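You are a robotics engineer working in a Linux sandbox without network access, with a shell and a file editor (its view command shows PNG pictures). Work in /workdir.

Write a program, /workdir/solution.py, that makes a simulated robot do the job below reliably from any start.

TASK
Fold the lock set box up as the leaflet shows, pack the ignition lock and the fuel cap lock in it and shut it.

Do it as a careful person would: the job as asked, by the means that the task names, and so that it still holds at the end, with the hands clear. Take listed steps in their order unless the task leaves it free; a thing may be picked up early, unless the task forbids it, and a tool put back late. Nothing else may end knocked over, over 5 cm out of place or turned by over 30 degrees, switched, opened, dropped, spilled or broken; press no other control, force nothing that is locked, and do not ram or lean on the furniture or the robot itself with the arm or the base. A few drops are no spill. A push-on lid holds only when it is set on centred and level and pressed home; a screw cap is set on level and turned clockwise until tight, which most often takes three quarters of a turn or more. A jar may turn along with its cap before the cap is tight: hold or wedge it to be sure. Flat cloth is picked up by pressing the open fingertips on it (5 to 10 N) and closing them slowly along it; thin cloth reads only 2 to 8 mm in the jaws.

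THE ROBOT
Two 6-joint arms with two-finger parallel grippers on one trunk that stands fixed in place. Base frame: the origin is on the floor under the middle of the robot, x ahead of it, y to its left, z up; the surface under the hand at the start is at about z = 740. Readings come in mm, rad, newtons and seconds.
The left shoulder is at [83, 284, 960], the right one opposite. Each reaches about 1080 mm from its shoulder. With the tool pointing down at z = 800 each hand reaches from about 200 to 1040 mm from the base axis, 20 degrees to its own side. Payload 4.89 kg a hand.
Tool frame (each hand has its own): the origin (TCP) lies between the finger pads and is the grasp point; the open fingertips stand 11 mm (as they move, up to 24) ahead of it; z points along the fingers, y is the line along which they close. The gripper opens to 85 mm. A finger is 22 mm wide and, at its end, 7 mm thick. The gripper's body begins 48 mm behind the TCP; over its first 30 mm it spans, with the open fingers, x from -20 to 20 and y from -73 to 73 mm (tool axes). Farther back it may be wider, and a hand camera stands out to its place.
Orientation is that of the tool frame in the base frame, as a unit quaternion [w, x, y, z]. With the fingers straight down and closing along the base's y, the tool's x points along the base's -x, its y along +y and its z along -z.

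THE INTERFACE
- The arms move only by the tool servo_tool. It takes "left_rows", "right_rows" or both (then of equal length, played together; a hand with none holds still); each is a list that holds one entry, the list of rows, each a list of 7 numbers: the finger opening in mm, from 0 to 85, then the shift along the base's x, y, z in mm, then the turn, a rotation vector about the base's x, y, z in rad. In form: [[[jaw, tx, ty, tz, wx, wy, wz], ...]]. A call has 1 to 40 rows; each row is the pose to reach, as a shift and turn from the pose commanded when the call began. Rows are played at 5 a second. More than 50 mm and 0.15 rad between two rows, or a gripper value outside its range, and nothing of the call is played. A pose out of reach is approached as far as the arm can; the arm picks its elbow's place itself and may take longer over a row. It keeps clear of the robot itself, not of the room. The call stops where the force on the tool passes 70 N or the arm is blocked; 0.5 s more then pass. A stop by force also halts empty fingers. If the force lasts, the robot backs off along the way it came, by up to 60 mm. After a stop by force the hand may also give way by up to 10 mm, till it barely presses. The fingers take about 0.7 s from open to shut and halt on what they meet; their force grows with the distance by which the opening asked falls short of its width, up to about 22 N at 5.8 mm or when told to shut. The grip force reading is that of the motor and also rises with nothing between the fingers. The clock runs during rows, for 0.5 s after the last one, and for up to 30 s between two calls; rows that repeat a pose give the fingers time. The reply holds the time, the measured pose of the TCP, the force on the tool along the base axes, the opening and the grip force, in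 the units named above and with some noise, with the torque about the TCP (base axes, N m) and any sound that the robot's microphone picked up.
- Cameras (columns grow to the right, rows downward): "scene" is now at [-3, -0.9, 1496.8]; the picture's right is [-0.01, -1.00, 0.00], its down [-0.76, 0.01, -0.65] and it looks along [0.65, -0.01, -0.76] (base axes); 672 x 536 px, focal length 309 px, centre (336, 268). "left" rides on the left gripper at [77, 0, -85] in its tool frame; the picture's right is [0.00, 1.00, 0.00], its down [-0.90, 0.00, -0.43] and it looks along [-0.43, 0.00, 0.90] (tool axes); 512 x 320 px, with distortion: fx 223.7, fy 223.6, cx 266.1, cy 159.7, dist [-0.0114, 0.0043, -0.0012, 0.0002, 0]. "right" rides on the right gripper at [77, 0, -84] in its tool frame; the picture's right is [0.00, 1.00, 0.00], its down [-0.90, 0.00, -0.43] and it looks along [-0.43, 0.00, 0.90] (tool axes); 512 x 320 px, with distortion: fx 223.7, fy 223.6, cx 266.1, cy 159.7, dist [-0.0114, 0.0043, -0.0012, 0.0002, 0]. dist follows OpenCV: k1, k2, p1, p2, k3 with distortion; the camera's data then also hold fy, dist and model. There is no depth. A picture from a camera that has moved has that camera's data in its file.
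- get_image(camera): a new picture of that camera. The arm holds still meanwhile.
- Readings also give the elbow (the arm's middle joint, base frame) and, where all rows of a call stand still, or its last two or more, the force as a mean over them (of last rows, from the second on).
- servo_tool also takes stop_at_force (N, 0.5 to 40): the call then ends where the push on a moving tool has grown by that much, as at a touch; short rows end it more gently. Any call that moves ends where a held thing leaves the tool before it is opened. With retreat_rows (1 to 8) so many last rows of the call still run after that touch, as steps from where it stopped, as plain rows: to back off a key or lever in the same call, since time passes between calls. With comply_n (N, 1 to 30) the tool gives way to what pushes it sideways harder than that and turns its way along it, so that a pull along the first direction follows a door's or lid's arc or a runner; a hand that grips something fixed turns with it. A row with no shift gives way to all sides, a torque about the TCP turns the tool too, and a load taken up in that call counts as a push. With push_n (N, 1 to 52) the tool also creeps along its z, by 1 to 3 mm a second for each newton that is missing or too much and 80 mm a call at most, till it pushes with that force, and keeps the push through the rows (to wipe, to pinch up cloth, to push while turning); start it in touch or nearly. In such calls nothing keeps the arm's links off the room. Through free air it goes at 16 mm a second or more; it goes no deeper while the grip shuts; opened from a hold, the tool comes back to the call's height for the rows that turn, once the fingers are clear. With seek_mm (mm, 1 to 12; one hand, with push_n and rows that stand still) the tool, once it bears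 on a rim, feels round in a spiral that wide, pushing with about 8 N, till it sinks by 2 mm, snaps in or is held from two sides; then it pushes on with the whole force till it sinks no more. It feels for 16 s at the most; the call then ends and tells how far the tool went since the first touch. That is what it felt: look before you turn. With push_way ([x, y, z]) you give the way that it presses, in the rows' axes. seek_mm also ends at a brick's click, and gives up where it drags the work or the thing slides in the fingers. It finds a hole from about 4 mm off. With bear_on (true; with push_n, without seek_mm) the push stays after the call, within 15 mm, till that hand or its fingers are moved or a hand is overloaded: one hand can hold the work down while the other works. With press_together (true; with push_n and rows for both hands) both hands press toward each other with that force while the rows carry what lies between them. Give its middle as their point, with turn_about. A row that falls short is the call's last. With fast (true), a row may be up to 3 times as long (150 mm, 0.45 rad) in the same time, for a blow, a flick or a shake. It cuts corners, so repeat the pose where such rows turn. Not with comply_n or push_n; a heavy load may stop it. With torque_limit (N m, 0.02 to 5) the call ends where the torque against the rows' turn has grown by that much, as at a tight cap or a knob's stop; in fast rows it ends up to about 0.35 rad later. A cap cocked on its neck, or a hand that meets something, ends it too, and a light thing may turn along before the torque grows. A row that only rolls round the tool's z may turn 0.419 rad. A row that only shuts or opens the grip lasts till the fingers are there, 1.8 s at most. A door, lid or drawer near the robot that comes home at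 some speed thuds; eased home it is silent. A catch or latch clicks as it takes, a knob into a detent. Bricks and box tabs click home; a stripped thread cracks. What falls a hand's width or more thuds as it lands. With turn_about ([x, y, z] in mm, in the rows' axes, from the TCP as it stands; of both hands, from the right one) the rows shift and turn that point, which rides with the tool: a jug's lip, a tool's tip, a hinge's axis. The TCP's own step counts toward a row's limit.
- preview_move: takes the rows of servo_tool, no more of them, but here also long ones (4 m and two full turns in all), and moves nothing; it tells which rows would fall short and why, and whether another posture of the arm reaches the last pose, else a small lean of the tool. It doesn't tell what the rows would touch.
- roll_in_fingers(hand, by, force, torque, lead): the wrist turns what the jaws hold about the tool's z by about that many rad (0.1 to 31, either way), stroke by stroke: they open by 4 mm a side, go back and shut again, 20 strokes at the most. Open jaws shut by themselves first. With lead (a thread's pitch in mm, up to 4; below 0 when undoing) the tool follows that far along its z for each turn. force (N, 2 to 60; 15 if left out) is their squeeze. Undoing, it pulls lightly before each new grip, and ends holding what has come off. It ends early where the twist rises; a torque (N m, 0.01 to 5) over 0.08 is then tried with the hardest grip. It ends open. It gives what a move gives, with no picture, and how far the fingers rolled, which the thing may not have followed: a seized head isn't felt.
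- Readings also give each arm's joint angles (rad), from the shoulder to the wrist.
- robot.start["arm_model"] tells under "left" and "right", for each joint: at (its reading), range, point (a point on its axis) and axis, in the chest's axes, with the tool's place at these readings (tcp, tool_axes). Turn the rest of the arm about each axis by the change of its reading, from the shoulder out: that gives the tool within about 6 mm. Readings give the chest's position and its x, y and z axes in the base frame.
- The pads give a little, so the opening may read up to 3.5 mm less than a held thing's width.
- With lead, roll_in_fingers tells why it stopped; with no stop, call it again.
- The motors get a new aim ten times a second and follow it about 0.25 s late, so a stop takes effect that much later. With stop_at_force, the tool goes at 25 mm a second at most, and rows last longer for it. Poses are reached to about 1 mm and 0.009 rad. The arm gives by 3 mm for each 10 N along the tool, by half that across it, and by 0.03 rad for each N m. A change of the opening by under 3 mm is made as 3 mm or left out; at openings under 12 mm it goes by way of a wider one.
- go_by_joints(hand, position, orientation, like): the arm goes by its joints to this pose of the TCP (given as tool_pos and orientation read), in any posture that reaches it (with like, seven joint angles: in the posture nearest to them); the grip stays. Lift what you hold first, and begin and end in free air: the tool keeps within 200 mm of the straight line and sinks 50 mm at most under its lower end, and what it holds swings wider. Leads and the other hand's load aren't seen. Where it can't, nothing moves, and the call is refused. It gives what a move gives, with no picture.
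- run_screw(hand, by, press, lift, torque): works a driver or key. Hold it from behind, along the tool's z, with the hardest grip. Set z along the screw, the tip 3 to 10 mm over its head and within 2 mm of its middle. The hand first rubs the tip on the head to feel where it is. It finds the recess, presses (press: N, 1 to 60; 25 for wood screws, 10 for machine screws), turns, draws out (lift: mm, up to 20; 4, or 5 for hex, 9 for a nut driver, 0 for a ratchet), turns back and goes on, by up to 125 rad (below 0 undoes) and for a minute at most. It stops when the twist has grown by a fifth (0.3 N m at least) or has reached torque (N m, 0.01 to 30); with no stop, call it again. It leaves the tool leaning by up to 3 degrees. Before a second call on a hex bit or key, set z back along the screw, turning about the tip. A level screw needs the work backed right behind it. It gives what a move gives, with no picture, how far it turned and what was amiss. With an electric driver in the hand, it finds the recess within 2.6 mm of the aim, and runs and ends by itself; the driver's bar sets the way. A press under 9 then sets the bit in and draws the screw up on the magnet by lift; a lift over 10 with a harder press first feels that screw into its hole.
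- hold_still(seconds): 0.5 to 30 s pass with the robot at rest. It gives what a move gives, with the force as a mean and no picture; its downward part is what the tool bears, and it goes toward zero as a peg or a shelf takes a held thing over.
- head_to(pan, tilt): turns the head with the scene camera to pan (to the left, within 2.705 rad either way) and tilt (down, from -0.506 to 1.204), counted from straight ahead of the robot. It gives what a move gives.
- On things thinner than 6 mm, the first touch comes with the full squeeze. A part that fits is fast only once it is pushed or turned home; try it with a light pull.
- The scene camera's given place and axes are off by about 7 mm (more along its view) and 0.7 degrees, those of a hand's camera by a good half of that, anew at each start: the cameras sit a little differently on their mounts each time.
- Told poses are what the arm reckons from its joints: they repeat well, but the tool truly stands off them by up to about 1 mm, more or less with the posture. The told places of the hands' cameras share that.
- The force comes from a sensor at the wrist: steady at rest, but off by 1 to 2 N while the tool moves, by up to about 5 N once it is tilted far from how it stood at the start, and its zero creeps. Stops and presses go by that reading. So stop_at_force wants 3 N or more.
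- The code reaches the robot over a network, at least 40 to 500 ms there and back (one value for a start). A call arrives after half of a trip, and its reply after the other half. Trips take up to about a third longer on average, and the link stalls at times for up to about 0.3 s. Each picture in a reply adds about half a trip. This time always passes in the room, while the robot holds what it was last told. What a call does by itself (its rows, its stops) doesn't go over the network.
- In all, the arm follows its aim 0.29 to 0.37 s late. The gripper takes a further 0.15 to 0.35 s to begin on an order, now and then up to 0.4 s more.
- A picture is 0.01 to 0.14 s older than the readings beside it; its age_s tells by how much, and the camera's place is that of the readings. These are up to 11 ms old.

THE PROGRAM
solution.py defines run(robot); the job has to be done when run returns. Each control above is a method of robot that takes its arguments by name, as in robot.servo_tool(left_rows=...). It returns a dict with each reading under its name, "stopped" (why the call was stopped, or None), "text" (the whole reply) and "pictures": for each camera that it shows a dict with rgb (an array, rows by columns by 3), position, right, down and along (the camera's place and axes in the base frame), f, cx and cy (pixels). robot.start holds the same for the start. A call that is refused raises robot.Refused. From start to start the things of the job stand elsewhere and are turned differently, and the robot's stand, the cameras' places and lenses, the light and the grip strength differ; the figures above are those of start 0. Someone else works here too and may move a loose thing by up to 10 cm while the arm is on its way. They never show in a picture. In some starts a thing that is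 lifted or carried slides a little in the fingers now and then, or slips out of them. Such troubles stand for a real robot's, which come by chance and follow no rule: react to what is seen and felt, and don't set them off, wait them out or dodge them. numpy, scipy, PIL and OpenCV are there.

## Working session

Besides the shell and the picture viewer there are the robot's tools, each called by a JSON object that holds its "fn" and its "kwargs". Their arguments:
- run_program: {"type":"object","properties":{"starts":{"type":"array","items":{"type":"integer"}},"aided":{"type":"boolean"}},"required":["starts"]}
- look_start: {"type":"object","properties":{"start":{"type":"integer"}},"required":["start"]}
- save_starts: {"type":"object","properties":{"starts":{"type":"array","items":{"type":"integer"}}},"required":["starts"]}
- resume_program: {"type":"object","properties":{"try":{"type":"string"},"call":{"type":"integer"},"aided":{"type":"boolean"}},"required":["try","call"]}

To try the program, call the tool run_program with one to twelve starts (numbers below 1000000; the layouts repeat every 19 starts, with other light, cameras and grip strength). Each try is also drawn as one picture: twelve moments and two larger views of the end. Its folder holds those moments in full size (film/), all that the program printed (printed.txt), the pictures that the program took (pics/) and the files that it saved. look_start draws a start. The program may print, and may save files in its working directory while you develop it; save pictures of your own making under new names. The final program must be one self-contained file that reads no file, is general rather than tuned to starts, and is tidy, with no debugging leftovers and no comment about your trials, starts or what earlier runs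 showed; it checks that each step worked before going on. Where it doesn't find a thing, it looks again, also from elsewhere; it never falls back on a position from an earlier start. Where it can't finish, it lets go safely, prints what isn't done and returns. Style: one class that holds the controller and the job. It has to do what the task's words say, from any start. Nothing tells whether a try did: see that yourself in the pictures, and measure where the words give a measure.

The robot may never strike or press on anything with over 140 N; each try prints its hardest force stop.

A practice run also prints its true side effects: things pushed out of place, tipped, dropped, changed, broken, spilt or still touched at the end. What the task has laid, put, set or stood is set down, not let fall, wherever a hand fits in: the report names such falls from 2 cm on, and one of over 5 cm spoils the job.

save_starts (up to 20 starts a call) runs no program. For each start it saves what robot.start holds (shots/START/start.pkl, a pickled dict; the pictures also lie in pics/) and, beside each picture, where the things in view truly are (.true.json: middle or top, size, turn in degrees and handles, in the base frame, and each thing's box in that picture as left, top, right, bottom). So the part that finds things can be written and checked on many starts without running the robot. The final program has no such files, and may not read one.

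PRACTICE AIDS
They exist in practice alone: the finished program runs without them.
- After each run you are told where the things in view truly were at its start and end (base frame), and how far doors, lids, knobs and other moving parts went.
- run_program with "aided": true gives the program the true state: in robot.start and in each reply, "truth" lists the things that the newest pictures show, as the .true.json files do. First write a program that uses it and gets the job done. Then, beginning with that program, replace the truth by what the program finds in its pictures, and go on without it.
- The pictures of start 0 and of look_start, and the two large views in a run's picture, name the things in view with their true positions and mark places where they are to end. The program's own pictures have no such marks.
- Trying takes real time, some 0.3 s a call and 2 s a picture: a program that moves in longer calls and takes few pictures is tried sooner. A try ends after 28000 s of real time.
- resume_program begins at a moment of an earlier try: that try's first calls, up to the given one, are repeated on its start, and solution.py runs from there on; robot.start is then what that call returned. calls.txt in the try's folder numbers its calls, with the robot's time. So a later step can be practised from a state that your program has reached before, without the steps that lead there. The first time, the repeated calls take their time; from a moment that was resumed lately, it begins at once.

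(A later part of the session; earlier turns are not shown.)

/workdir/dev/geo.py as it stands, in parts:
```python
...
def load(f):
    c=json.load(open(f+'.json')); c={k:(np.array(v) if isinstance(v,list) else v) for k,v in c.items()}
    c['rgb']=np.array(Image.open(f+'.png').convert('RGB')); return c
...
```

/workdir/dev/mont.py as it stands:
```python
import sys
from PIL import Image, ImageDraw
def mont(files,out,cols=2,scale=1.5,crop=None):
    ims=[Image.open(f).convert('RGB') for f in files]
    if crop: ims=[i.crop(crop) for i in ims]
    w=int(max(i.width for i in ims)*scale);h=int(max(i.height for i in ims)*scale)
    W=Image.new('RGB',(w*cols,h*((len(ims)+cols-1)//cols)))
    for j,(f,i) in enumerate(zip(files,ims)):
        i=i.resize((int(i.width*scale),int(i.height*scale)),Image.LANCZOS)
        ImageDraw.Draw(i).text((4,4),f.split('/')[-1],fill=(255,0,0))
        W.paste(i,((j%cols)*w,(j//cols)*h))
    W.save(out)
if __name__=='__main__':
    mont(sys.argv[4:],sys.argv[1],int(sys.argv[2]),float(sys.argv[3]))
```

```bash
cd /workdir && ls && ls dev runs | head -100 && cat dev/base.py
```

```text
dev
lg
pics
runs
shots
solution.py
start0
v
dev:
base.py
exp.py
geo.py
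mont.py
ops.py
ortho_all.py

runs:
002_start0
003_start0
004_start1
005_start1
006_start1
007_start1
008_start0
009_start9
010_start0
011_start0
012_start0
013_start0
014_start0
015_start0
016_start0
017_start0
018_start0
019_start0
020_start0
021_start0
022_start0
023_start0
024_start0
025_start0
026_start0
028_start16
028_start18
028_start3
028_start8
import numpy as np, time, json, re
from scipy.spatial.transform import Rotation as Rot
np.set_printoptions(precision=1,suppress=True,linewidth=200)
LOG=open('log.txt','w')
def log(*a):
    print(*a,file=LOG); LOG.flush()
DOWN = np.array([[-1.,0,0],[0,1,0],[0,0,-1]])
X,Y,Z=np.eye(3)
def q2R(q): return Rot.from_quat([q[1],q[2],q[3],q[0]]).as_matrix()
def R2q(R):
    q=Rot.from_matrix(R).as_quat(); return [float(q[3]),float(q[0]),float(q[1]),float(q[2])]
def rot(ax,deg): return Rot.from_rotvec(np.asarray(ax,float)/np.linalg.norm(ax)*np.radians(deg)).as_matrix()
def rv(R): return Rot.from_matrix(R).as_rotvec()
def ex(w): return Rot.from_rotvec(w).as_matrix()
def tiplen(j): return -33.2+np.sqrt(57.5**2-(j/2-5.5)**2)
def sd(a): return np.sin(np.radians(a))
def cd(a): return np.cos(np.radians(a))
SHORT={'left side':'Ls','right side':'Rs','left front ear':'Lf','right front ear':'Rf','left back ear':'Lb','right back ear':'Rb','front wall':'F','wall top':'T','inner wall':'I','back wall':'B','lid':'Lid','left lid wing':'Lw','right lid wing':'Rw','lid flap':'Fl'}
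class Bot:
    def __init__(s,robot):
        s.r=robot; s.last=robot.start
        s.p={};s.R={};s.jaw={}; s.n=0
        for h in('left','right'):
            s.sync(h); s.jaw[h]=min(85.,s.last[h+'_gripper_width'])
            if s.jaw[h]<4: s.jaw[h]=0.
        s.c=np.zeros(3); s.B=np.eye(3); s.m=1
        if 'truth' in s.last:
            s.m=1 if abs(s.things()['lock set box']['yaw'])<=90 else -1
        s.L,s.F=('left','right') if s.m>0 else ('right','left')
    def things(s): return {t['name']:t for t in s.last.get('truth',[])}
    def frame(s):
        t=s.things(); b=t['lock set box']; c=np.array(b['centre'][:2]); a=np.radians(b['yaw'])
        B=rot(Z,b['yaw']); 
        ref={'left side':(-91.5,0),'right side':(91.5,0),'front wall':(0,-69),'back wall':(0,69)}
        if abs(t.get('lock set box back wall',{}).get('now',9))<2: ref['lid']=(0,117.1); 
        if abs(t.get('lock set box back wall',{}).get('now',9))<2 and abs(t.get('lock set box lid',{}).get('now',9))<2: ref['lid flap']=(0,245.1); 
        A=[(0,0)];Q=[c]
        for k,v in ref.items():
            if 'lock set box '+k in t: A.append(v);Q.append(t['lock set box '+k]['pivot'][:2])
        A=np.array(A,float)@[1,1j];Q=np.array(Q)@[1,1j]
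        if len(A)>2: a=np.angle(np.sum((Q-Q.mean())*np.conj(A-A.mean())))
        c=Q.mean()-A.mean()*np.exp(1j*a)
        B=rot(Z,np.degrees(a))
        return np.array([c.real,c.imag,740.]),B@np.diag([s.m,1,1])
    def setframe(s): s.c,s.B=s.frame()
    def sync(s,h):
        s.p[h]=np.array(s.last[h+'_tool_pos'],float); s.R[h]=q2R(s.last[h+'_orientation'])
    def state(s,tag=''):
        r=s.last; o=f"{s.n} {tag}"
        for h in (s.L,s.F):
            R=q2R(r[h+'_orientation']); p=np.array(r[h+'_tool_pos'])+R[:,2]*tiplen(r[h+'_gripper_width'])
            o+=f" {"L" if h==s.L else "F"}{s.B.T@(p-s.c)} F{s.B.T@np.array(r.get(h+'_mean force',r[h+'_contact_force']))} w{r[h+'_gripper_width']:.0f}"
        t=s.things()
        if 'lock set box' in t:
            c,B=s.frame(); d=s.B.T@(c-s.c)
            o+=f" box({d[0]:.0f},{d[1]:.0f},{np.degrees(rv(s.B.T@B)[2]):.0f},t{t['lock set box']['tilt']})"
        s.ang={**getattr(s,'ang',{}),**{SHORT[k[13:]]:v['now'] for k,v in t.items() if 'now' in v}}
        o+=' '+' '.join(f"{SHORT[k[13:]]}={v['now']:.0f}" for k,v in sorted(t.items()) if abs(v.get('now',0))>.5)
        if r.get('stopped'): o+=' STOP '+r['stopped'][:110]
        for l in r['text'].split('\n'):
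            if any(w in l for w in('sound','heard','click','short','microphone')): o+=' | '+l[:150]
        log(o)
    def call(s,name,tag='',**kw):
        r=getattr(s.r,name)(**kw); s.n+=1
        if 'left_tool_pos' in r: s.last=r; s.state(tag)
        elif 'truth' in r: s.last['truth']=r['truth']
        return r
    def pic(s,cam): return s.call('get_image',camera=cam)
    def move(s,paths,step=40,turn=0.13,tag='',**kw):
        """paths: hand -> list of (tcp,R,jaw) in base frame, equal lengths"""
        rows={h:[] for h in paths}; cur={h:(s.p[h],s.R[h],s.jaw[h]) for h in paths}
        for k in range(len(next(iter(paths.values())))):
            n=1
            for h in paths:
                p,R,j=paths[h][k]; n=max(n,int(np.ceil(np.linalg.norm(p-cur[h][0])/step)),int(np.ceil(np.linalg.norm(rv(R@cur[h][1].T))/turn)))
            for h in paths:
                p,R,j=paths[h][k]; p0,R0,j0=cur[h]; w=rv(R@R0.T)
                rows[h]+=[(p0+(p-p0)*(i+1)/n,ex(w*(i+1)/n)@R0,j) for i in range(n)]; cur[h]=(p,R,j)
        N=len(next(iter(rows.values())))
        a=0
        while a<N:
            m=min(40,N-a)
            for h in rows:
                for i in range(m):
                    if np.linalg.norm(rv(rows[h][a+i][1]@s.R[h].T))>2.6: m=i; break
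            arg={h+'_rows':[[[float(j)]+[float(x) for x in p-s.p[h]]+[float(x) for x in rv(R@s.R[h].T)] for p,R,j in rows[h][a:a+m]]] for h in rows}
            r=s.call('servo_tool',tag,**arg,**kw)
            if r['stopped'] and 'left the tool' in r['stopped']:
                a+=max(0,int(re.search(r'row (\d+)',r['stopped']).group(1))-1)
                for h in rows: s.sync(h)
                continue
            a+=m
            for h in rows: s.p[h],s.R[h],s.jaw[h]=rows[h][a-1]
            if r['stopped'] or 'push_n' in kw or 'comply_n' in kw:
                for h in rows: s.sync(h)
            if r['stopped']: break
        return r
    def P(s,tip,R,jaw=0,off=(0,0,0)):
        """box-frame tip pose -> base tcp pose; off: tool-frame point relative to the tip middle"""
        Rw=s.B@R@np.diag([1,s.m,1])
        return (s.c+s.B@np.asarray(tip,float)-Rw@(np.array([off[0],off[1]*s.m,off[2]+tiplen(jaw)])),Rw,jaw)
    def force(s,h): return s.B.T@np.array(s.last.get(h+'_mean force',s.last[h+'_contact_force']))
    def tip(s,h,off=(0,0,0)):
        r=s.last; R=q2R(r[h+'_orientation'])
        return s.B.T@(np.array(r[h+'_tool_pos'])+R@np.array([off[0],off[1]*s.m,off[2]+tiplen(r[h+'_gripper_width'])])-s.c)
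    def go(s,h,*poses,**kw): return s.move({h:list(poses)},**kw)
    def shift(s,h,d,jaw=None,**kw): return s.go(h,(s.p[h]+s.B@np.asarray(d,float),s.R[h],s.jaw[h] if jaw is None else jaw),**kw)
def tool(xdir,lean=0,leandir=0):
    """fingers down, tool x (camera side) toward azimuth xdir; the hand leans by lean toward azimuth leandir (degrees)"""
    return rot([-sd(leandir),cd(leandir),0],lean)@rot(Z,xdir-180)@DOWN
```

```bash
cd /workdir && cat dev/ops.py && cat dev/exp.py && cat dev/geo.py && cat lg
```

```text
def place(b,edge,yc):
    b.setframe(); c0,B0=b.c.copy(),b.B.copy()
    B1=np.diag([1.,b.m,1]); c1=np.array([np.clip(edge+135,570,700),yc,740.])
    turn=np.degrees(rv(B1@B0.T)[2]); v=30
    sl=1 if (rot(Z,turn/2)@B0[:,0])[1]>0 else -1
    mid=np.array([0,50,0.]); m0,m1=c0+B0@mid,c1+B1@mid
    def poses(t,gap,z):
        b.B=rot(Z,turn*t)@B0; b.c=m0+(m1-m0)*t-b.B@mid
        return {h:b.P((s*(140+gap),v,z),tool(180),off=(s*11,0,0)) for h,s in (('left',sl),('right',-sl))}
    def both(L,**kw): b.move({h:[x[h] for x in L] for h in L[0]},**kw)
    both([poses(0,10,120),poses(0,10,12)]); both([poses(0,10,.3),poses(0,-1.5,.3)],step=4)
    both([poses(t,-1.5,.3) for t in np.linspace(0,1,25)])
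    both([poses(1,8,.3),poses(1,8,10)],step=4);both([poses(1,8,140)])
    b.pic('left');b.pic('right');b.setframe();b.state('placed')
def hold(b,h,p,R,depth=11):
    b.go(h,b.P((p[0],p[1],90),R),b.P((p[0],p[1],14),R)); f0=b.force(h)
    b.go(h,b.P((p[0],p[1],4-depth),R),step=4,tag='hold'); f=b.force(h)-f0
    b.shift(h,(.35*f[0],.35*f[1],0),tag='hold')
def pry(b,h,c,d,L,R,top=60,want=16):
    c=np.array([c[0],c[1],1.5]); d=np.array([d[0],d[1],0.])
    off=-11*(R.T@d); off[2]=0
    def Q(x,z): return b.P(c+d*x+Z*z,R,off=off)
    def E(a,r): return Q(r*cd(a),r*sd(a)-1.5*cd(a))
    b.go(h,Q(L+8,90),Q(L+8,8)); f0=b.force(h)
    b.go(h,Q(L+7,-2),Q(L+3,-2),Q(L-4,-2),step=3,tag='push'); r=L-4
    for i in range(4):
        f=(b.force(h)-f0)@d
        if f>want-2: break
        r-=min((want-f)/2.4,4); b.go(h,Q(r,-2),step=2,tag='push')
    e=(b.tip(h,off)-c)@d-L+.7; c=c+e*d; r-=e; log('edge',e,r)
    b.go(h,*[E(a,r) for a in range(5,top+1,5)],tag='lift')
    b.go(h,E(top-5,L+6),E(45,L+14),E(10,L+14),step=8,tag='rel')
    return c[:2]
def fold(b,h,c,d,L,top,R,dwell=10,want=16):
    c=pry(b,h,c,d,L,R,want=want)
    c=np.array([c[0],c[1],1.5]); d=np.array([d[0],d[1],0.])
    off=-11*(R.T@d); off[2]=0
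    def Q(x,z): return b.P(c+d*x+Z*z,R,off=off)
    def G(a):
        if a<=90: return Q(L*cd(a)+1.5*sd(a),L*sd(a)-12)
        r=L-12
        return Q(r*cd(a)+1.5*sd(a),r*sd(a)-1.5*cd(a))
    b.go(h,*[G(a) for a in list(range(30,top,8))+[top]],tag='fold')
    if dwell: b.call('hold_still',seconds=dwell)
    b.go(h,*[G(a) for a in list(range(top-10,60,-10))],Q(L*.5+8,90),tag='rel')
def ear(b,h,s,e,top,dwell=4):
    R=tool(180); c=np.array([s*94,e*65.5,14.]); r=42
    def G(be,extra=0):
        d=np.array([-s*sd(be),e*cd(be),0]); n=np.array([s*cd(be),e*sd(be),0])
        return b.P(c+r*d+n*(1.5+extra+11*abs(n[0])+14*abs(n[1])),R)
    def up(P): return (P[0]+Z*60,)+P[1:]
    b.go(h,up(G(0,18)),G(0,18))
    b.go(h,*[G(be) for be in np.linspace(0,top,19)],tag='ear')
    if dwell: b.call('hold_still',seconds=dwell)
    b.go(h,*[G(be) for be in np.linspace(top,60,8)],up(G(60,5)),tag='rel')


def front1(b):
    L,F=b.L,b.F; R=tool(-90); RH=tool(180,38,90)
    hold(b,L,(0,-92),RH)
    pry(b,F,(0,-120.5),(0,-1),49.5,R,65,15)
    b.go(F,b.P((0,-210,14),tool(180,20,-90)))
    b.go(L,b.P((0,-92,14),RH),b.P((0,-50,90),RH),step=20)
    hold(b,L,(0,45),RH,9)
def front2(b):
    L,F=b.L,b.F; R=tool(-90,20,-90)
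    b.go(F,b.P((0,-200,14),R))
    b.go(F,*[b.P((0,-69-88*cd(a),8+72*sd(a)),R) for a in range(0,91,10)],step=10,tag='up')
    b.go(F,b.P((0,-58,80),R),b.P((0,-48,74),R),tag='over')
    b.go(F,b.P((0,-90,84),R),b.P((0,-150,84),R),step=15,tag='rel')
def front3(b):
    L,F=b.L,b.F; RH=tool(180,38,90)
    def Q(y,z,lean=20,j=0): return b.P((40,y,z),tool(180,lean,-90),j,off=(0,j/2,0))
    b.go(F,Q(-150,80,20,56))
    def G(g,j,lean): return Q(-65+36*sd(g)-1.5*cd(g),53+36*cd(g)+1.5*sd(g),lean,j)
    b.go(F,Q(-100,78,20,56),Q(-50,78,20,56),tag='in',step=10)
    b.go(F,*[G(*x) for x in ((60,56,20),(75,53,20),(90,47,20),(105,43,15),(120,39,10),(135,33,5))],step=4,tag='roll')
    b.go(F,*[G(*x) for x in ((150,25,0),(165,17,0))],step=4,tag='roll')
    b.go(L,b.P((0,45,14),RH),b.P((0,60,100),RH))
    b.go(F,b.P((40,-65.5,18),tool(180),0),tag='pinch')
    b.call('hold_still',seconds=1)
    R=tool(180,35,180)
    b.go(L,b.P((-55,60,100),R),b.P((-55,-65.5,75),R,off=(11,0,0)),b.P((-55,-65.5,58),R,off=(11,0,0)))
    for z in (52,48,44,40,36,32):
        b.go(L,b.P((-55,-65.5,z),R,off=(11,0,0)),step=2,tag='press')
    b.pic(F)
    b.go(L,b.P((-55,-65.5,75),R,off=(11,0,0)),b.P((-55,100,100),R))
    b.shift(F,(0,0,0),jaw=30); b.shift(F,(0,0,80)); b.pic(F); b.pic(L)
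def tray(b):
    L,F=b.L,b.F
    b.move({F:[b.P((0,-200,140),tool(180))],L:[b.P((0,150,140),tool(180,35,90))]})
    hold(b,L,(0,25),tool(180,35,90),13)
    for s in (-1,1): fold(b,F,(s*91.5,-25),(s,0),48.5,149,tool(180))
    b.pic(F)
    for s in (1,-1): ear(b,F,s,-1,150)
    b.pic(F)
    b.go(F,b.P((0,-160,120),tool(180,35,-90)))
    b.go(L,b.P((0,25,14),tool(180,35,90)),b.P((0,80,120),tool(180,35,90)),b.P((0,140,120),tool(180)))
    hold(b,F,(0,-25),tool(180,35,-90),7)
    b.pic(L)
    for s in (1,-1): ear(b,L,s,1,150)
    b.go(L,b.P((0,160,120),tool(180,35,90)))
    b.go(F,b.P((0,-25,14),tool(180,35,-90)),b.P((0,-60,120),tool(180,35,-90)),b.P((0,-200,120),tool(-90)))
    b.pic(F);b.pic(L);b.setframe()
def lidflaps(b,wtop,ftop,dw=10,df=0):
    L,F=b.L,b.F; RH=tool(180,35,-90)
    b.move({F:[b.P((0,-20,140),RH)],L:[b.P((0,260,140),tool(180))]})
    hold(b,F,(0,157),RH,11)
    for s in (-1,1): fold(b,L,(s*87,205),(s,0),40,wtop,tool(180),dwell=dw,want=14)
    b.go(L,b.P((60,300,120),tool(180)),b.P((0,300,120),tool(90)))
    b.go(F,b.P((0,157,14),RH),b.P((0,175,14),RH)); 
    b.go(F,b.P((0,178,-8),RH),step=4)
    fold(b,L,(0,245),(0,1),39,ftop,tool(90),dwell=df,want=18)
    b.go(F,b.P((0,178,14),RH),b.P((0,160,100),RH),b.P((0,-65,120),tool(180)))
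    b.pic(L);b.pic(F);b.setframe()
def pack(b):
    for h,n,w,goal,ax in (('right','ignition lock',31,(-30,3),50),('left','fuel cap lock',56,(46,2),0)):
        b.pic('scene'); t=b.things()[n]; c=b.B.T@(np.array(t['centre'])-b.c); az=180
        if w<40: az=(t['yaw']*b.m-90)%180+90
        R=tool(az); G=tool(180+ax)
        def P(x,y,z,R,j): return (b.P((x,y,z),R,w)[0],b.P((x,y,z),R,w)[1],j)
        b.go(h,P(c[0],c[1],120,R,w+22),P(c[0],c[1],9,R,w+22)); b.call('hold_still',seconds=.5); f=b.force(h)
        b.go(h,P(c[0],c[1],9,R,0),tag='grip'); b.go(h,P(c[0],c[1],75,R,0),tag='lift'); b.call('hold_still',seconds=.5); log('weight',b.force(h)-f,b.last[h+'_gripper_width'])
        b.go(h,P(*goal,75,G,0),P(*goal,22,G,0),step=20)
        b.go(h,P(*goal,8,G,0),step=3,stop_at_force=4,tag='down')
        b.shift(h,(0,0,0),jaw=w+9); b.shift(h,(0,0,90)); b.pic(h)
        b.go(h,b.P((0,(1 if h==b.L else -1)*260,160),tool(180)))
def shut1(b,fl=55):
    L,F=b.L,b.F; RH=tool(180,50,-90)
    b.go(F,b.P((-91.5,-35,110),RH),b.P((-91.5,-35,60),RH))
    b.go(F,b.P((-91.5,-35,44),RH),step=3,tag='hold')
    def G(a,j,d=22):
        y,z=176+d*cd(fl),d*sd(fl)
        P=b.P((0,69+y*cd(a)-z*sd(a),1.5+y*sd(a)+z*cd(a)),tool(180,fl-90+a,-90),0); return (P[0],P[1],j)
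    b.go(L,G(0,28,100),G(0,28)); b.go(L,G(0,0),tag='grip')
    b.go(L,*[G(a,0) for a in range(4,61,4)],tag='lift'); b.call('hold_still',seconds=3)
    b.go(L,*[G(a,0) for a in range(56,27,-4)],tag='back')
    b.go(L,G(28,36),tag='open'); b.go(L,G(28,36,70))
    R=tool(-90,50,90)
    b.go(L,b.P((0,310,170),tool(180)),b.P((0,310,100),R),b.P((0,280,40),R))
def C(b,a,r=None):
    r=r or 104+(a-90)/9
    return b.P((0,69+r*cd(a)+1.5*sd(a),49.5+r*sd(a)-1.5*cd(a)),tool(-90),off=(11,0,0))
def shut2(b):
    L,F=b.L,b.F; RH=tool(180,50,-90)
    def A(a): return b.P((0,69+(176+a/45)*cd(a),1.5+(176+a/45)*sd(a)),tool(-90,np.clip(75-a,0,52),90),off=(11,0,-25))
    b.go(L,A(14))
    b.go(L,*[A(a) for a in range(18,91,3)],tag='up')
    b.go(L,*[C(b,a) for a in range(93,136,3)],tag='over')
    b.go(F,b.P((-91.5,-40,60),RH),b.P((-91.5,-120,90),RH),b.P((-30,-260,90),RH)); b.pic(F)
def tuck(b):
    L,F=b.L,b.F; RL=tool(90,15,90); R=tool(-90,30,-90)
    def T(a,r=95): return b.P((0,69+r*cd(a)+1.5*sd(a),49.5+r*sd(a)-1.5*cd(a)),tool(180,20,90))
    def Q(y,z): return b.P((0,y,z),R,off=(-11,0,0))
    b.go(L,T(135),tag='turn')
    b.go(L,*[T(a) for a in range(138,157,3)],tag='down')
    b.go(F,Q(-150,90),Q(-100,84))
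    for y,z in ((-80,84),(-70,80),(-60,76),(-52,74)): b.go(F,Q(y,z),step=4,tag='tuck')
    b.pic(F)
    for a,y,z in ((159,-53,68),(162,-55,65),(165,-56,65),(168,-58,65)):
        b.move({L:[T(a)],F:[Q(y,z)]},step=3,tag='both')
    b.go(F,Q(-90,70),Q(-120,70),tag='away'); 
    b.go(L,*[T(a) for a in range(170,185,2)],tag='home'); b.call('hold_still',seconds=10)
    b.shift(L,(0,0,20),step=4); b.shift(L,(0,0,80)); b.call('hold_still',seconds=10); b.pic(F); b.pic(L); b.pic('scene')

def run(robot):
    b=Bot(robot); b.setframe(); mid=b.c+b.B@np.array([0,55,0.])
    def away(h): s=1 if h=='left' else -1; return (np.array([480,s*500,1120.]),DOWN,85)
    b.move({h:[away(h)] for h in ('left','right')}); b.pic('scene')
    for h,s in (('left',1),('right',-1)):
        for az,lean,dy,dist in ((180,0,90,340),(180+s*60,15,-20,300),(180-s*60,15,40,300)):
            R=tool(az,lean,az+180); al=R@np.array([-.43,0,.9]); 
            aim=mid+np.array([0,s*dy,0])+rot(Z,az-180)@np.array([45,0,0])
            p=aim-al*dist/-al[2]-R@np.array([77,0,-85.])
            b.go(h,(p,R,85)); b.pic(h)
        b.go(h,away(h))
    b.pic('scene'); b.c=np.zeros(3); b.B=np.eye(3); c,B=b.frame(); json.dump([list(c),B.tolist(),b.m],open('truth.json','w'))
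import numpy as np, json, cv2
from PIL import Image
def load(f):
    c=json.load(open(f+'.json')); c={k:(np.array(v) if isinstance(v,list) else v) for k,v in c.items()}
    c['rgb']=np.array(Image.open(f+'.png').convert('RGB')); return c
def project(c,P):
    d=np.asarray(P,float)-c['position']; z=d@c['along']; x=d@c['right']/z; y=d@c['down']/z
    if 'dist' in c:
        k1,k2,p1,p2,k3=c['dist']; r2=x*x+y*y; k=1+k1*r2+k2*r2**2+k3*r2**3
        x,y=x*k+2*p1*x*y+p2*(r2+2*x*x), y*k+p1*(r2+2*y*y)+2*p2*x*y
    return np.stack([c['cx']+c['f']*x, c['cy']+c.get('fy',c['f'])*y],-1)
#!/bin/bash
d=$(ls -d /workdir/runs/* | tail -1); echo $d
if [ "$1" = "L" ]; then cat $d/log.txt | sed 's/ F\[[^]]*\] F\[[^]]*\] w[0-9]* box/ box/'; elif [ "$1" = "B" ]; then cat $d/log.txt; else cat $d/log.txt | sed 's/ L\[[^]]*\] F\[[^]]*\] w[0-9]* F/ F/'; fi | if [ "$2" = "lid" ]; then sed -E 's/ (F|I|T|Lf|Ls|Rf|Rs)=-?[0-9]+//g'; else cat; fi
```

```bash
cd /workdir && ls runs/028_start3 runs/028_start3/pics && cat runs/028_start3/pics/001*.json; ls shots shots/3 shots/3/pics; cat shots/3/pics/000_scene.true.json | head -c 2500; nproc; python3 -c "import cv2,scipy,numpy;print(cv2.__version__,scipy.__version__,numpy.__version__)"
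```

```text
runs/028_start3:
calls.txt
film
film.png
log.txt
pics
printed.txt
solution.py
truth.json

runs/028_start3/pics:
000_left.json
000_left.png
000_right.json
000_right.png
000_scene.json
000_scene.png
002_scene.json
002_scene.png
004_left.json
004_left.png
007_left.json
007_left.png
009_left.json
009_left.png
013_right.json
013_right.png
016_right.json
016_right.png
018_right.json
018_right.png
021_scene.json
021_scene.png
shots:
0
1
10
1000
1001
11
12
13
14
15
16
17
18
19
2
20
3
38
4
5
500003
6
7
8
9

shots/3:
pics
start.pkl

shots/3/pics:
000_left.json
000_left.png
000_left.true.json
000_right.json
000_right.png
000_right.true.json
000_scene.json
000_scene.png
000_scene.true.json
{"time_s": 0.0, "things": [{"name": "lock set box", "centre": [649.0, 43.0, 741.0], "size": [183.0, 138.0, 3.0], "yaw": 104.0, "tilt": 0, "foot_top_z": [740.0, 743.0], "box": [295, 260, 350, 297]}, {"name": "ignition lock", "centre": [607.0, -321.0, 757.0], "size": [106.0, 52.0, 34.0], "yaw": 24.0, "tilt": 0, "foot_top_z": [740.0, 774.0], "box": [409, 269, 431, 292]}, {"name": "lock set box inside", "top": [647.0, 43.0, 743.0], "size": [156.0, 101.0], "yaw": 104.0}, {"name": "fuel cap lock", "centre": [855.0, 232.0, 756.0], "size": [56.0, 56.0, 32.0], "yaw": -100.0, "tilt": 0, "foot_top_z": [740.0, 771.0], "box": [272, 233, 285, 245]}, {"name": "lock set box left lid wing", "centre": [497.0, -104.0, 741.0], "handles": [[489.0, -121.0, 741.0]], "moves": "turns", "axis": [-0.97, -0.25, 0.0], "pivot": [495.0, -86.0, 741.0], "now": 0.0, "shut_open": [90.0, 0.0], "box": [354, 297, 374, 324]}, {"name": "lock set box left back ear", "centre": [588.0, -92.0, 741.0], "handles": [[566.0, -87.0, 741.0]], "moves": "turns", "axis": [-0.25, 0.97, 0.0], "pivot": [614.0, -86.0, 741.0], "now": 0.0, "shut_open":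 [90.0, 0.0], "box": [351, 282, 365, 296]}, {"name": "lock set box left side", "centre": [678.0, -69.0, 741.0], "moves": "turns", "axis": [-0.97, -0.25, 0.0], "pivot": [672.0, -45.0, 741.0], "now": -0.0, "shut_open": [90.0, 0.0], "box": [340, 258, 362, 285]}, {"name": "lock set box lid", "centre": [473.0, -2.0, 741.0], "moves": "turns", "axis": [-0.25, 0.97, 0.0], "pivot": [535.0, 14.0, 741.0], "now": -0.0, "shut_open": [90.0, 0.0], "box": [305, 296, 365, 340]}, {"name": "lock set box back wall", "centre": [559.0, 20.0, 741.0], "moves": "turns", "axis": [-0.25, 0.97, 0.0], "pivot": [582.0, 26.0, 741.0], "now": 0.0, "shut_open": [90.0, 0.0], "box": [302, 285, 354, 308]}, {"name": "lock set box lid flap", "centre": [392.0, -23.0, 741.0], "handles": [[380.0, -26.0, 741.0]], "moves": "turns", "axis": [-0.25, 0.97, 0.0], "pivot": [411.0, -18.0, 741.0], "now": -0.0, "shut_open": [90.0, 0.0], "box": [315, 326, 364, 350]}, {"name": "lock set box left front ear", "centre": [770.0, -45.0, 741.0], "handles": [[789.0, -30.0, 741.0]], "moves": "turns", "axis": [0.25, -0.97, 0.0], "pivot": [741.0, -53.0, 741.0], "now": -0.0, "shut_open": [90.0, 0.0], "box": [337, 249, 351, 260]}, {"name": "lock set box right lid wing", "centre": [444.0, 99.0, 741.0], "handles": [[430.0, 110.0, 741.0]], "moves": "turns", "axis": [0.97, 0.25, 0.0], "pivot": [452.0, 82.0, 741.0], "now": 0.0, "shut_op2
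4.12.0 1.16.1 2.3.5cat: 'runs/028_start3/pics/001*.json': No such file or directory
```

```bash
cd /workdir && python3 dev/mont.py v/m.png 3 1 $(ls runs/028_start3/pics/*.png | head -12) && ls runs/026_start0 runs/026_start0/pics runs/014_start0/pics runs/017_start0/pics
```

```text
runs/014_start0/pics:
000_left.json
000_left.png
000_right.json
000_right.png
000_scene.json
000_scene.png
010_left.json
010_left.png
011_right.json
011_right.png
045_right.json
045_right.png
058_right.json
058_right.png
065_left.json
065_left.png
080_right.json
080_right.png
081_left.json
081_left.png
098_right.json
098_right.png
107_right.json
107_right.png
108_left.json
108_left.png
113_right.json
113_right.png
114_left.json
114_left.png
118_right.json
118_right.png
119_left.json
119_left.png
124_right.json
124_right.png
125_left.json
125_left.png

runs/017_start0/pics:
110_right.json
110_right.png
128_right.json
128_right.png
133_right.json
133_right.png
134_left.json
134_left.png

runs/026_start0:
calls.txt
film
film.png
log.txt
pics
printed.txt
solution.py

runs/026_start0/pics:
137_left.json
137_left.png
138_right.json
138_right.png
139_left.json
139_left.png
176_left.json
176_left.png
177_right.json
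177_right.png
179_scene.json
179_scene.png
190_right.json
190_right.png
192_scene.json
192_scene.png
202_left.json
202_left.png
220_right.json
220_right.png
229_right.json
229_right.png
241_right.json
241_right.png
242_left.json
242_left.png
243_scene.json
243_scene.png
```

View /workdir/v/m.png

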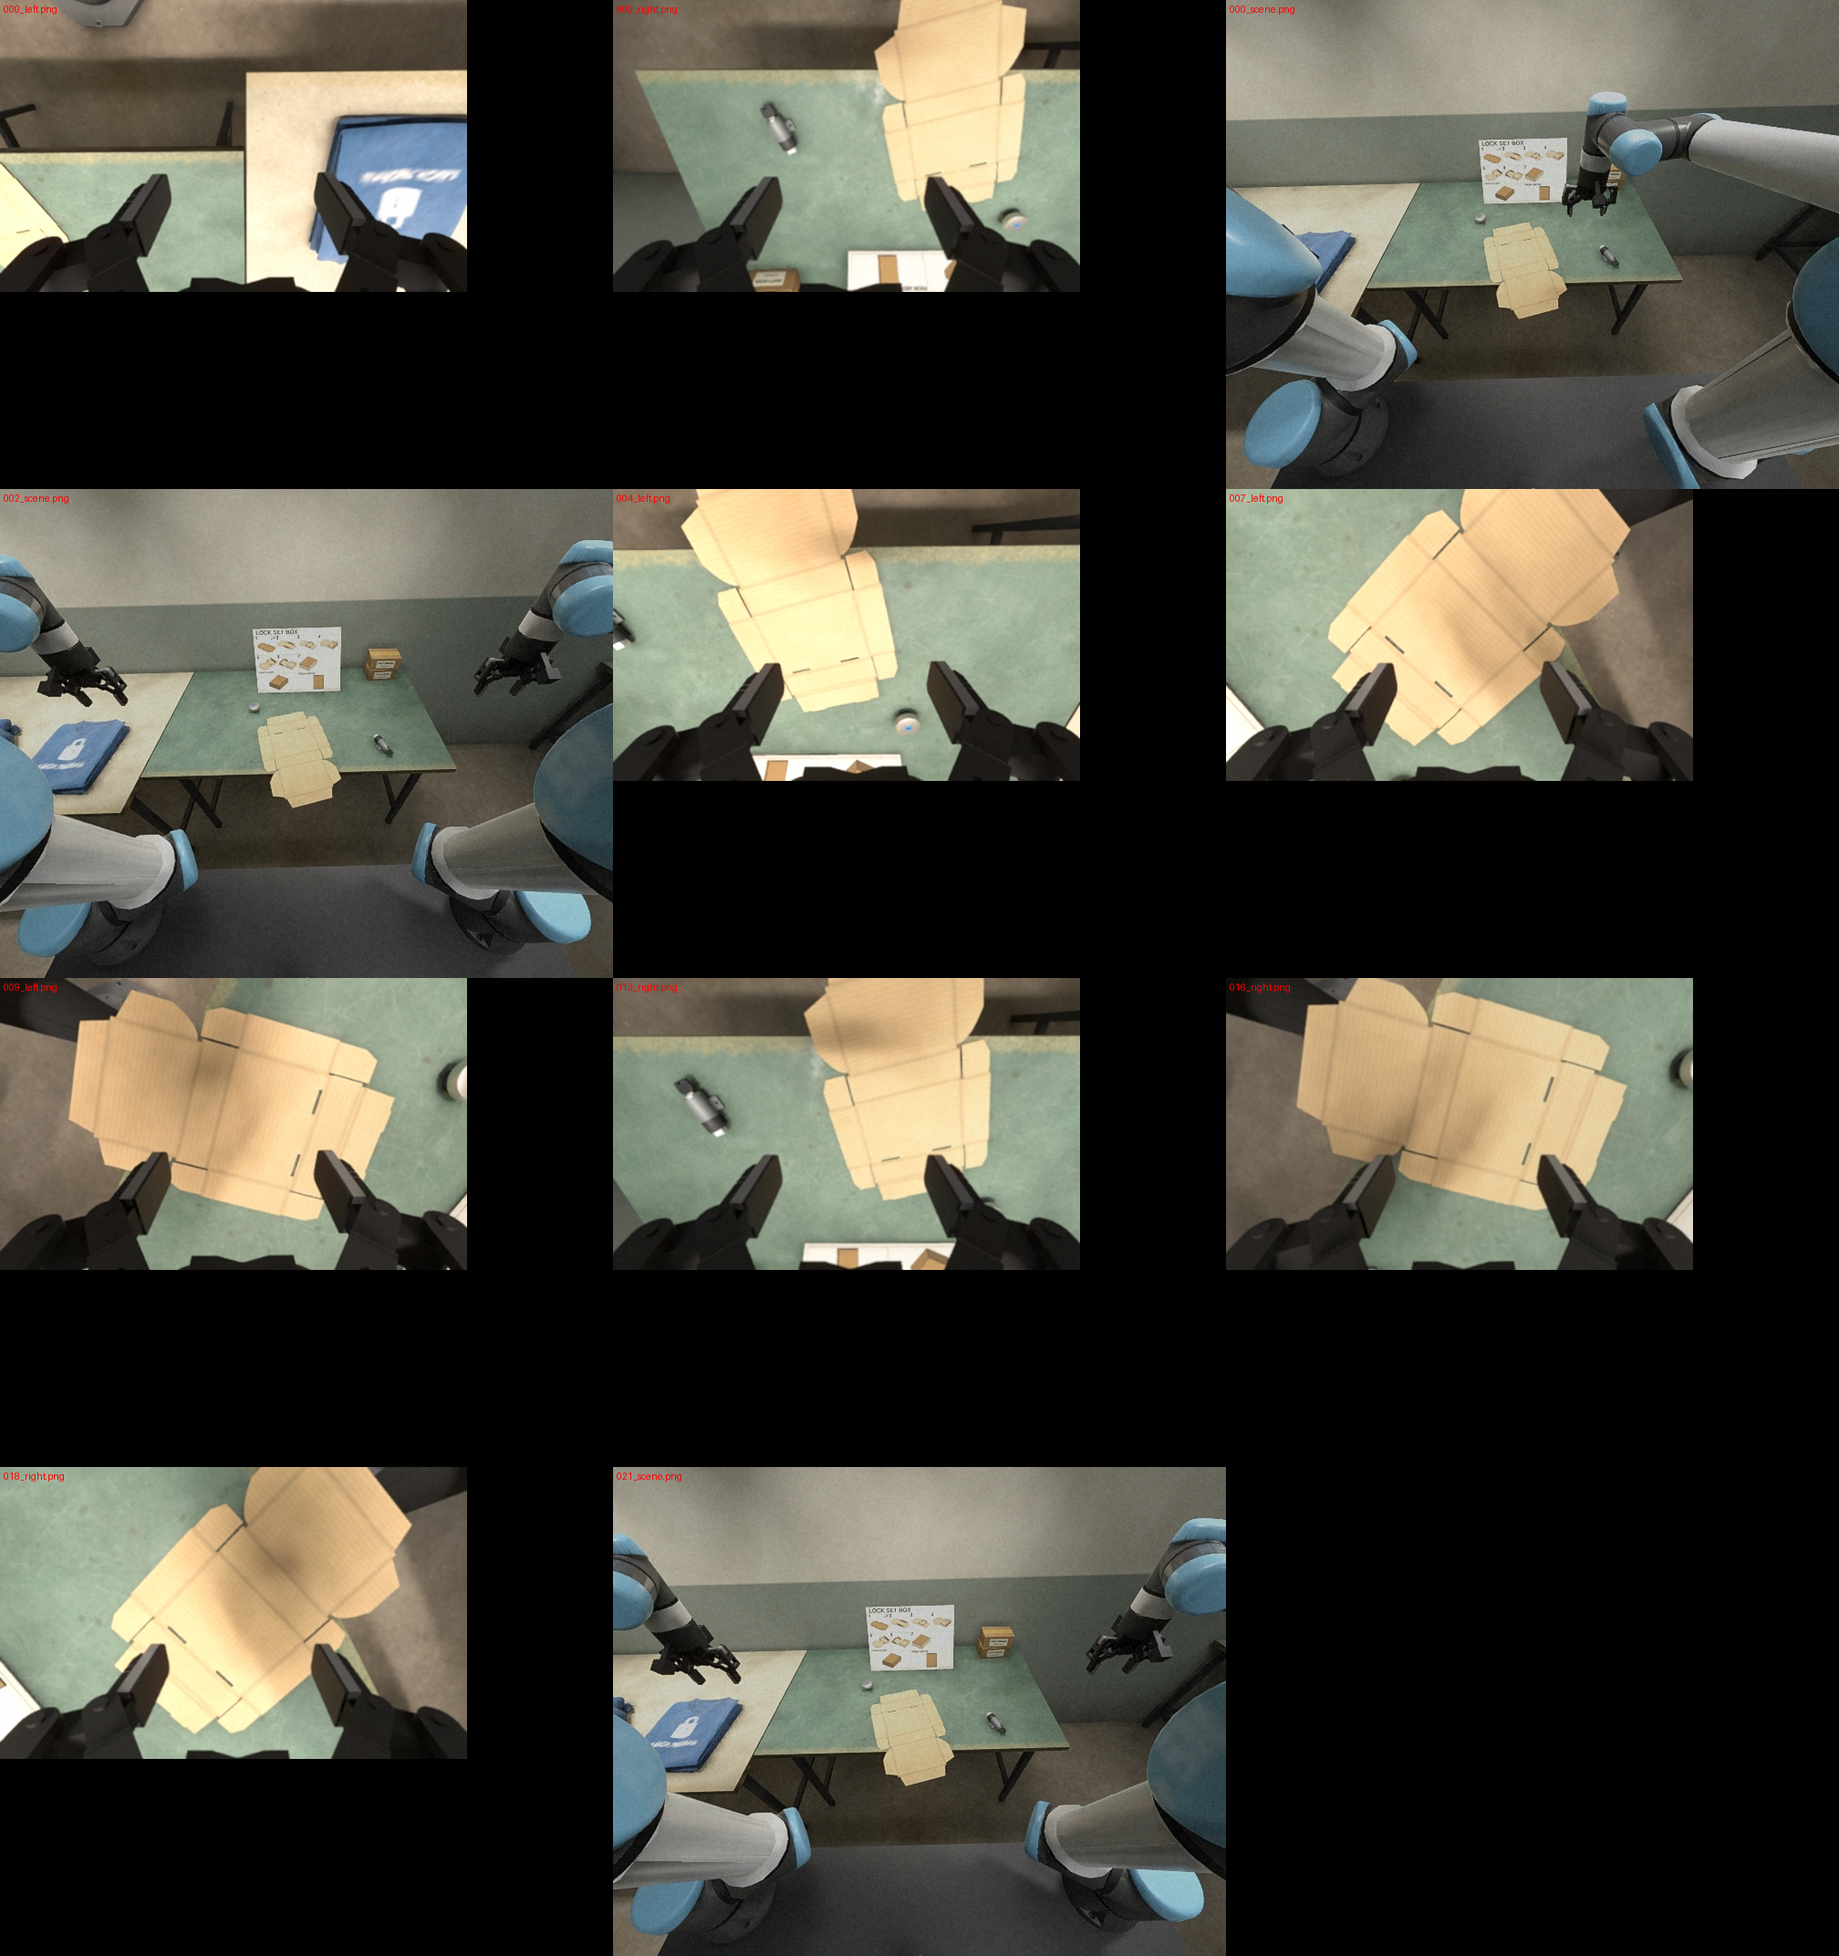

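```bash
cd /workdir && python3 - <<'E'
import json,glob,pickle
for n in [0,19,38,1,20,12,1000,13,1001,500003%19,500003]:
    t={}
    for f in glob.glob(f'shots/{n}/pics/*.true.json'):
        for x in json.load(open(f))['things']: t[x['name']]=x
    s=pickle.load(open(f'shots/{n}/start.pkl','rb'))
    print(n,n%19,[(k[:6],t[k]['centre'],t[k]['yaw']) for k in('lock set box','ignition lock','fuel cap lock') if k in t], s['left_tool_pos'],s['right_tool_pos'])
print(s.keys()); print(s['pictures']['left'].keys()); print({k:v for k,v in s['pictures']['left'].items() if k!='rgb'})
print({k:v for k,v in s['pictures']['scene'].items() if k!='rgb'})
E
cat runs/028_start3/pics/004_left.json; cat runs/028_start3/truth.json; cat dev/ortho_all.py
```

```text
0 0 [('lock s', [642.0, 36.0, 741.0], -38.0), ('igniti', [626.0, -381.0, 757.0], 118.0), ('fuel c', [712.0, 395.0, 756.0], 177.0)] [682.2, 389.7, 1078.1] [538.5, -155.4, 994.6]
19 0 [('lock s', [642.0, 36.0, 741.0], -38.0), ('igniti', [626.0, -381.0, 757.0], 118.0), ('fuel c', [712.0, 395.0, 756.0], 177.0)] [594.9, 212.4, 983.3] [616.6, -244.3, 1055.4]
38 0 [('lock s', [642.0, 36.0, 741.0], -38.0), ('igniti', [626.0, -381.0, 757.0], 118.0), ('fuel c', [712.0, 395.0, 756.0], 177.0)] [594.2, 293.2, 1061.4] [699.8, -268.0, 1015.6]
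1 1 [('lock s', [601.0, -63.0, 741.0], -109.0), ('igniti', [723.0, -364.0, 757.0], -163.0), ('fuel c', [694.0, 106.0, 756.0], -8.0)] [626.8, 136.8, 1069.3] [595.5, -410.7, 1042.8]
20 1 [('lock s', [601.0, -64.0, 741.0], -109.0), ('igniti', [723.0, -364.0, 757.0], -163.0), ('fuel c', [694.0, 106.0, 756.0], -8.0)] [540.8, 147.6, 1010.2] [501.1, -250.6, 1081.2]
12 12 [('lock s', [650.0, -9.0, 741.0], -35.0), ('igniti', [658.0, -342.0, 757.0], -42.0), ('fuel c', [565.0, 228.0, 756.0], -18.0)] [590.3, 175.6, 1053.9] [555.8, -291.9, 1019.1]
1000 12 [('lock s', [650.0, -9.0, 741.0], -35.0), ('igniti', [658.0, -343.0, 757.0], -42.0), ('fuel c', [565.0, 228.0, 756.0], -18.0)] [549.7, 245.1, 983.4] [629.7, -246.8, 984.2]
13 13 [('lock s', [788.0, -20.0, 741.0], 134.0), ('igniti', [646.0, -370.0, 757.0], -46.0), ('fuel c', [718.0, 238.0, 756.0], -120.0)] [703.2, 283.1, 1017.2] [573.1, -248.9, 1060.0]
1001 13 [('lock s', [788.0, -20.0, 741.0], 134.0), ('igniti', [646.0, -370.0, 757.0], -46.0), ('fuel c', [718.0, 238.0, 756.0], -120.0)] [645.6, 250.6, 1006.0] [570.0, -243.2, 1013.2]
18 18 [('lock s', [680.0, 32.0, 741.0], 157.0), ('igniti', [635.0, -294.0, 757.0], -173.0), ('fuel c', [589.0, 468.0, 756.0], -130.0)] [611.9, 351.8, 1027.1] [545.4, -130.2, 995.5]
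500003 18 [('lock s', [680.0, 32.0, 741.0], 157.0), ('igniti', [635.0, -294.0, 757.0], -173.0), ('fuel c', [589.0, 468.0, 756.0], -130.0)] [638.3, 426.2, 982.3] [656.2, -282.9, 1047.4]
dict_keys(['stopped', 'text', 'time', 'left_tool_pos', 'left_orientation', 'left_contact_force', 'left_ft_torque', 'left_gripper_width', 'left_grip_force', 'left_joint angles', 'left_elbow', 'right_tool_pos', 'right_orientation', 'right_contact_force', 'right_ft_torque', 'right_gripper_width', 'right_grip_force', 'right_joint angles', 'right_elbow', 'chest position', 'chest axes', 'head pan, tilt', 'pictures', 'arm_model'])
dict_keys(['position', 'right', 'down', 'along', 'f', 'cx', 'cy', 'fy', 'dist', 'model', 'age_s', 'rgb'])
{'position': array([ 561.8,  424.2, 1066. ]), 'right': array([8.e-04, 1.e+00, 3.e-04]), 'down': array([ 9.029e-01, -8.000e-04,  4.299e-01]), 'along': array([ 4.299e-01, -1.000e-04, -9.029e-01]), 'f': 223.7, 'cx': 266.1, 'cy': 159.7, 'fy': 223.6, 'dist': array([-0.0114,  0.0043, -0.0012,  0.0002,  0.    ]), 'model': 'radial', 'age_s': 0.048}
{'position': array([  -5.6,   13.5, 1495. ]), 'right': array([ 0.1647, -0.9864,  0.    ]), 'down': array([-0.7624, -0.1273, -0.6344]), 'along': array([ 0.6258,  0.1045, -0.773 ]), 'f': 323.0, 'cx': 336.0, 'cy': 268.0, 'age_s': 0.022}
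{"position": [478.4, 118.4, 1079.0], "right": [-0.0004, 1.0, -0.0011], "down": [0.9026, 0.0008, 0.4303], "along": [0.4303, -0.0009, -0.9026], "f": 223.7, "cx": 266.1, "cy": 159.7, "fy": 223.6, "dist": [-0.0114, 0.0043, -0.0012, 0.0002, 0], "model": "radial", "age_s": 0.048}[[649.0, 43.0, 740.0], [[0.24192189559966776, -0.9702957262759966, 0.0], [-0.9702957262759966, -0.24192189559966776, 0.0], [0.0, 0.0, 1.0]], -1]import sys; sys.path.insert(0,'dev')
from geo import *
def ortho(c,res=3.5,x0=330,x1=1180,y0=-720,y1=720,z=741):
    xs=np.arange(x1,x0,-res); ys=np.arange(y1,y0,-res)
    P=np.stack(np.broadcast_arrays(xs[:,None],ys[None,:],z),-1)
    uv=project(c,P).astype(np.float32)
    im=cv2.remap(c['rgb'],uv[...,0],uv[...,1],cv2.INTER_LINEAR)
    for x in range(400,1200,100): cv2.putText(im,str(x),(0,int((x1-x)/res)+3),0,.3,(255,255,0)); cv2.line(im,(22,int((x1-x)/res)),(30,int((x1-x)/res)),(255,255,0))
    for y in range(-600,700,200): cv2.putText(im,str(y),(int((y1-y)/res)-8,im.shape[0]-2),0,.3,(255,255,0))
    return im
ims=[]
for i in range(19):
    im=ortho(load(f'shots/{i}/pics/000_scene')); cv2.putText(im,str(i),(35,20),0,.7,(255,0,0),2); ims.append(im)
ims.append(ims[0]*0)
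Image.fromarray(np.vstack([np.hstack(ims[i:i+4]) for i in range(0,20,4)])).save('v/a.png')
```

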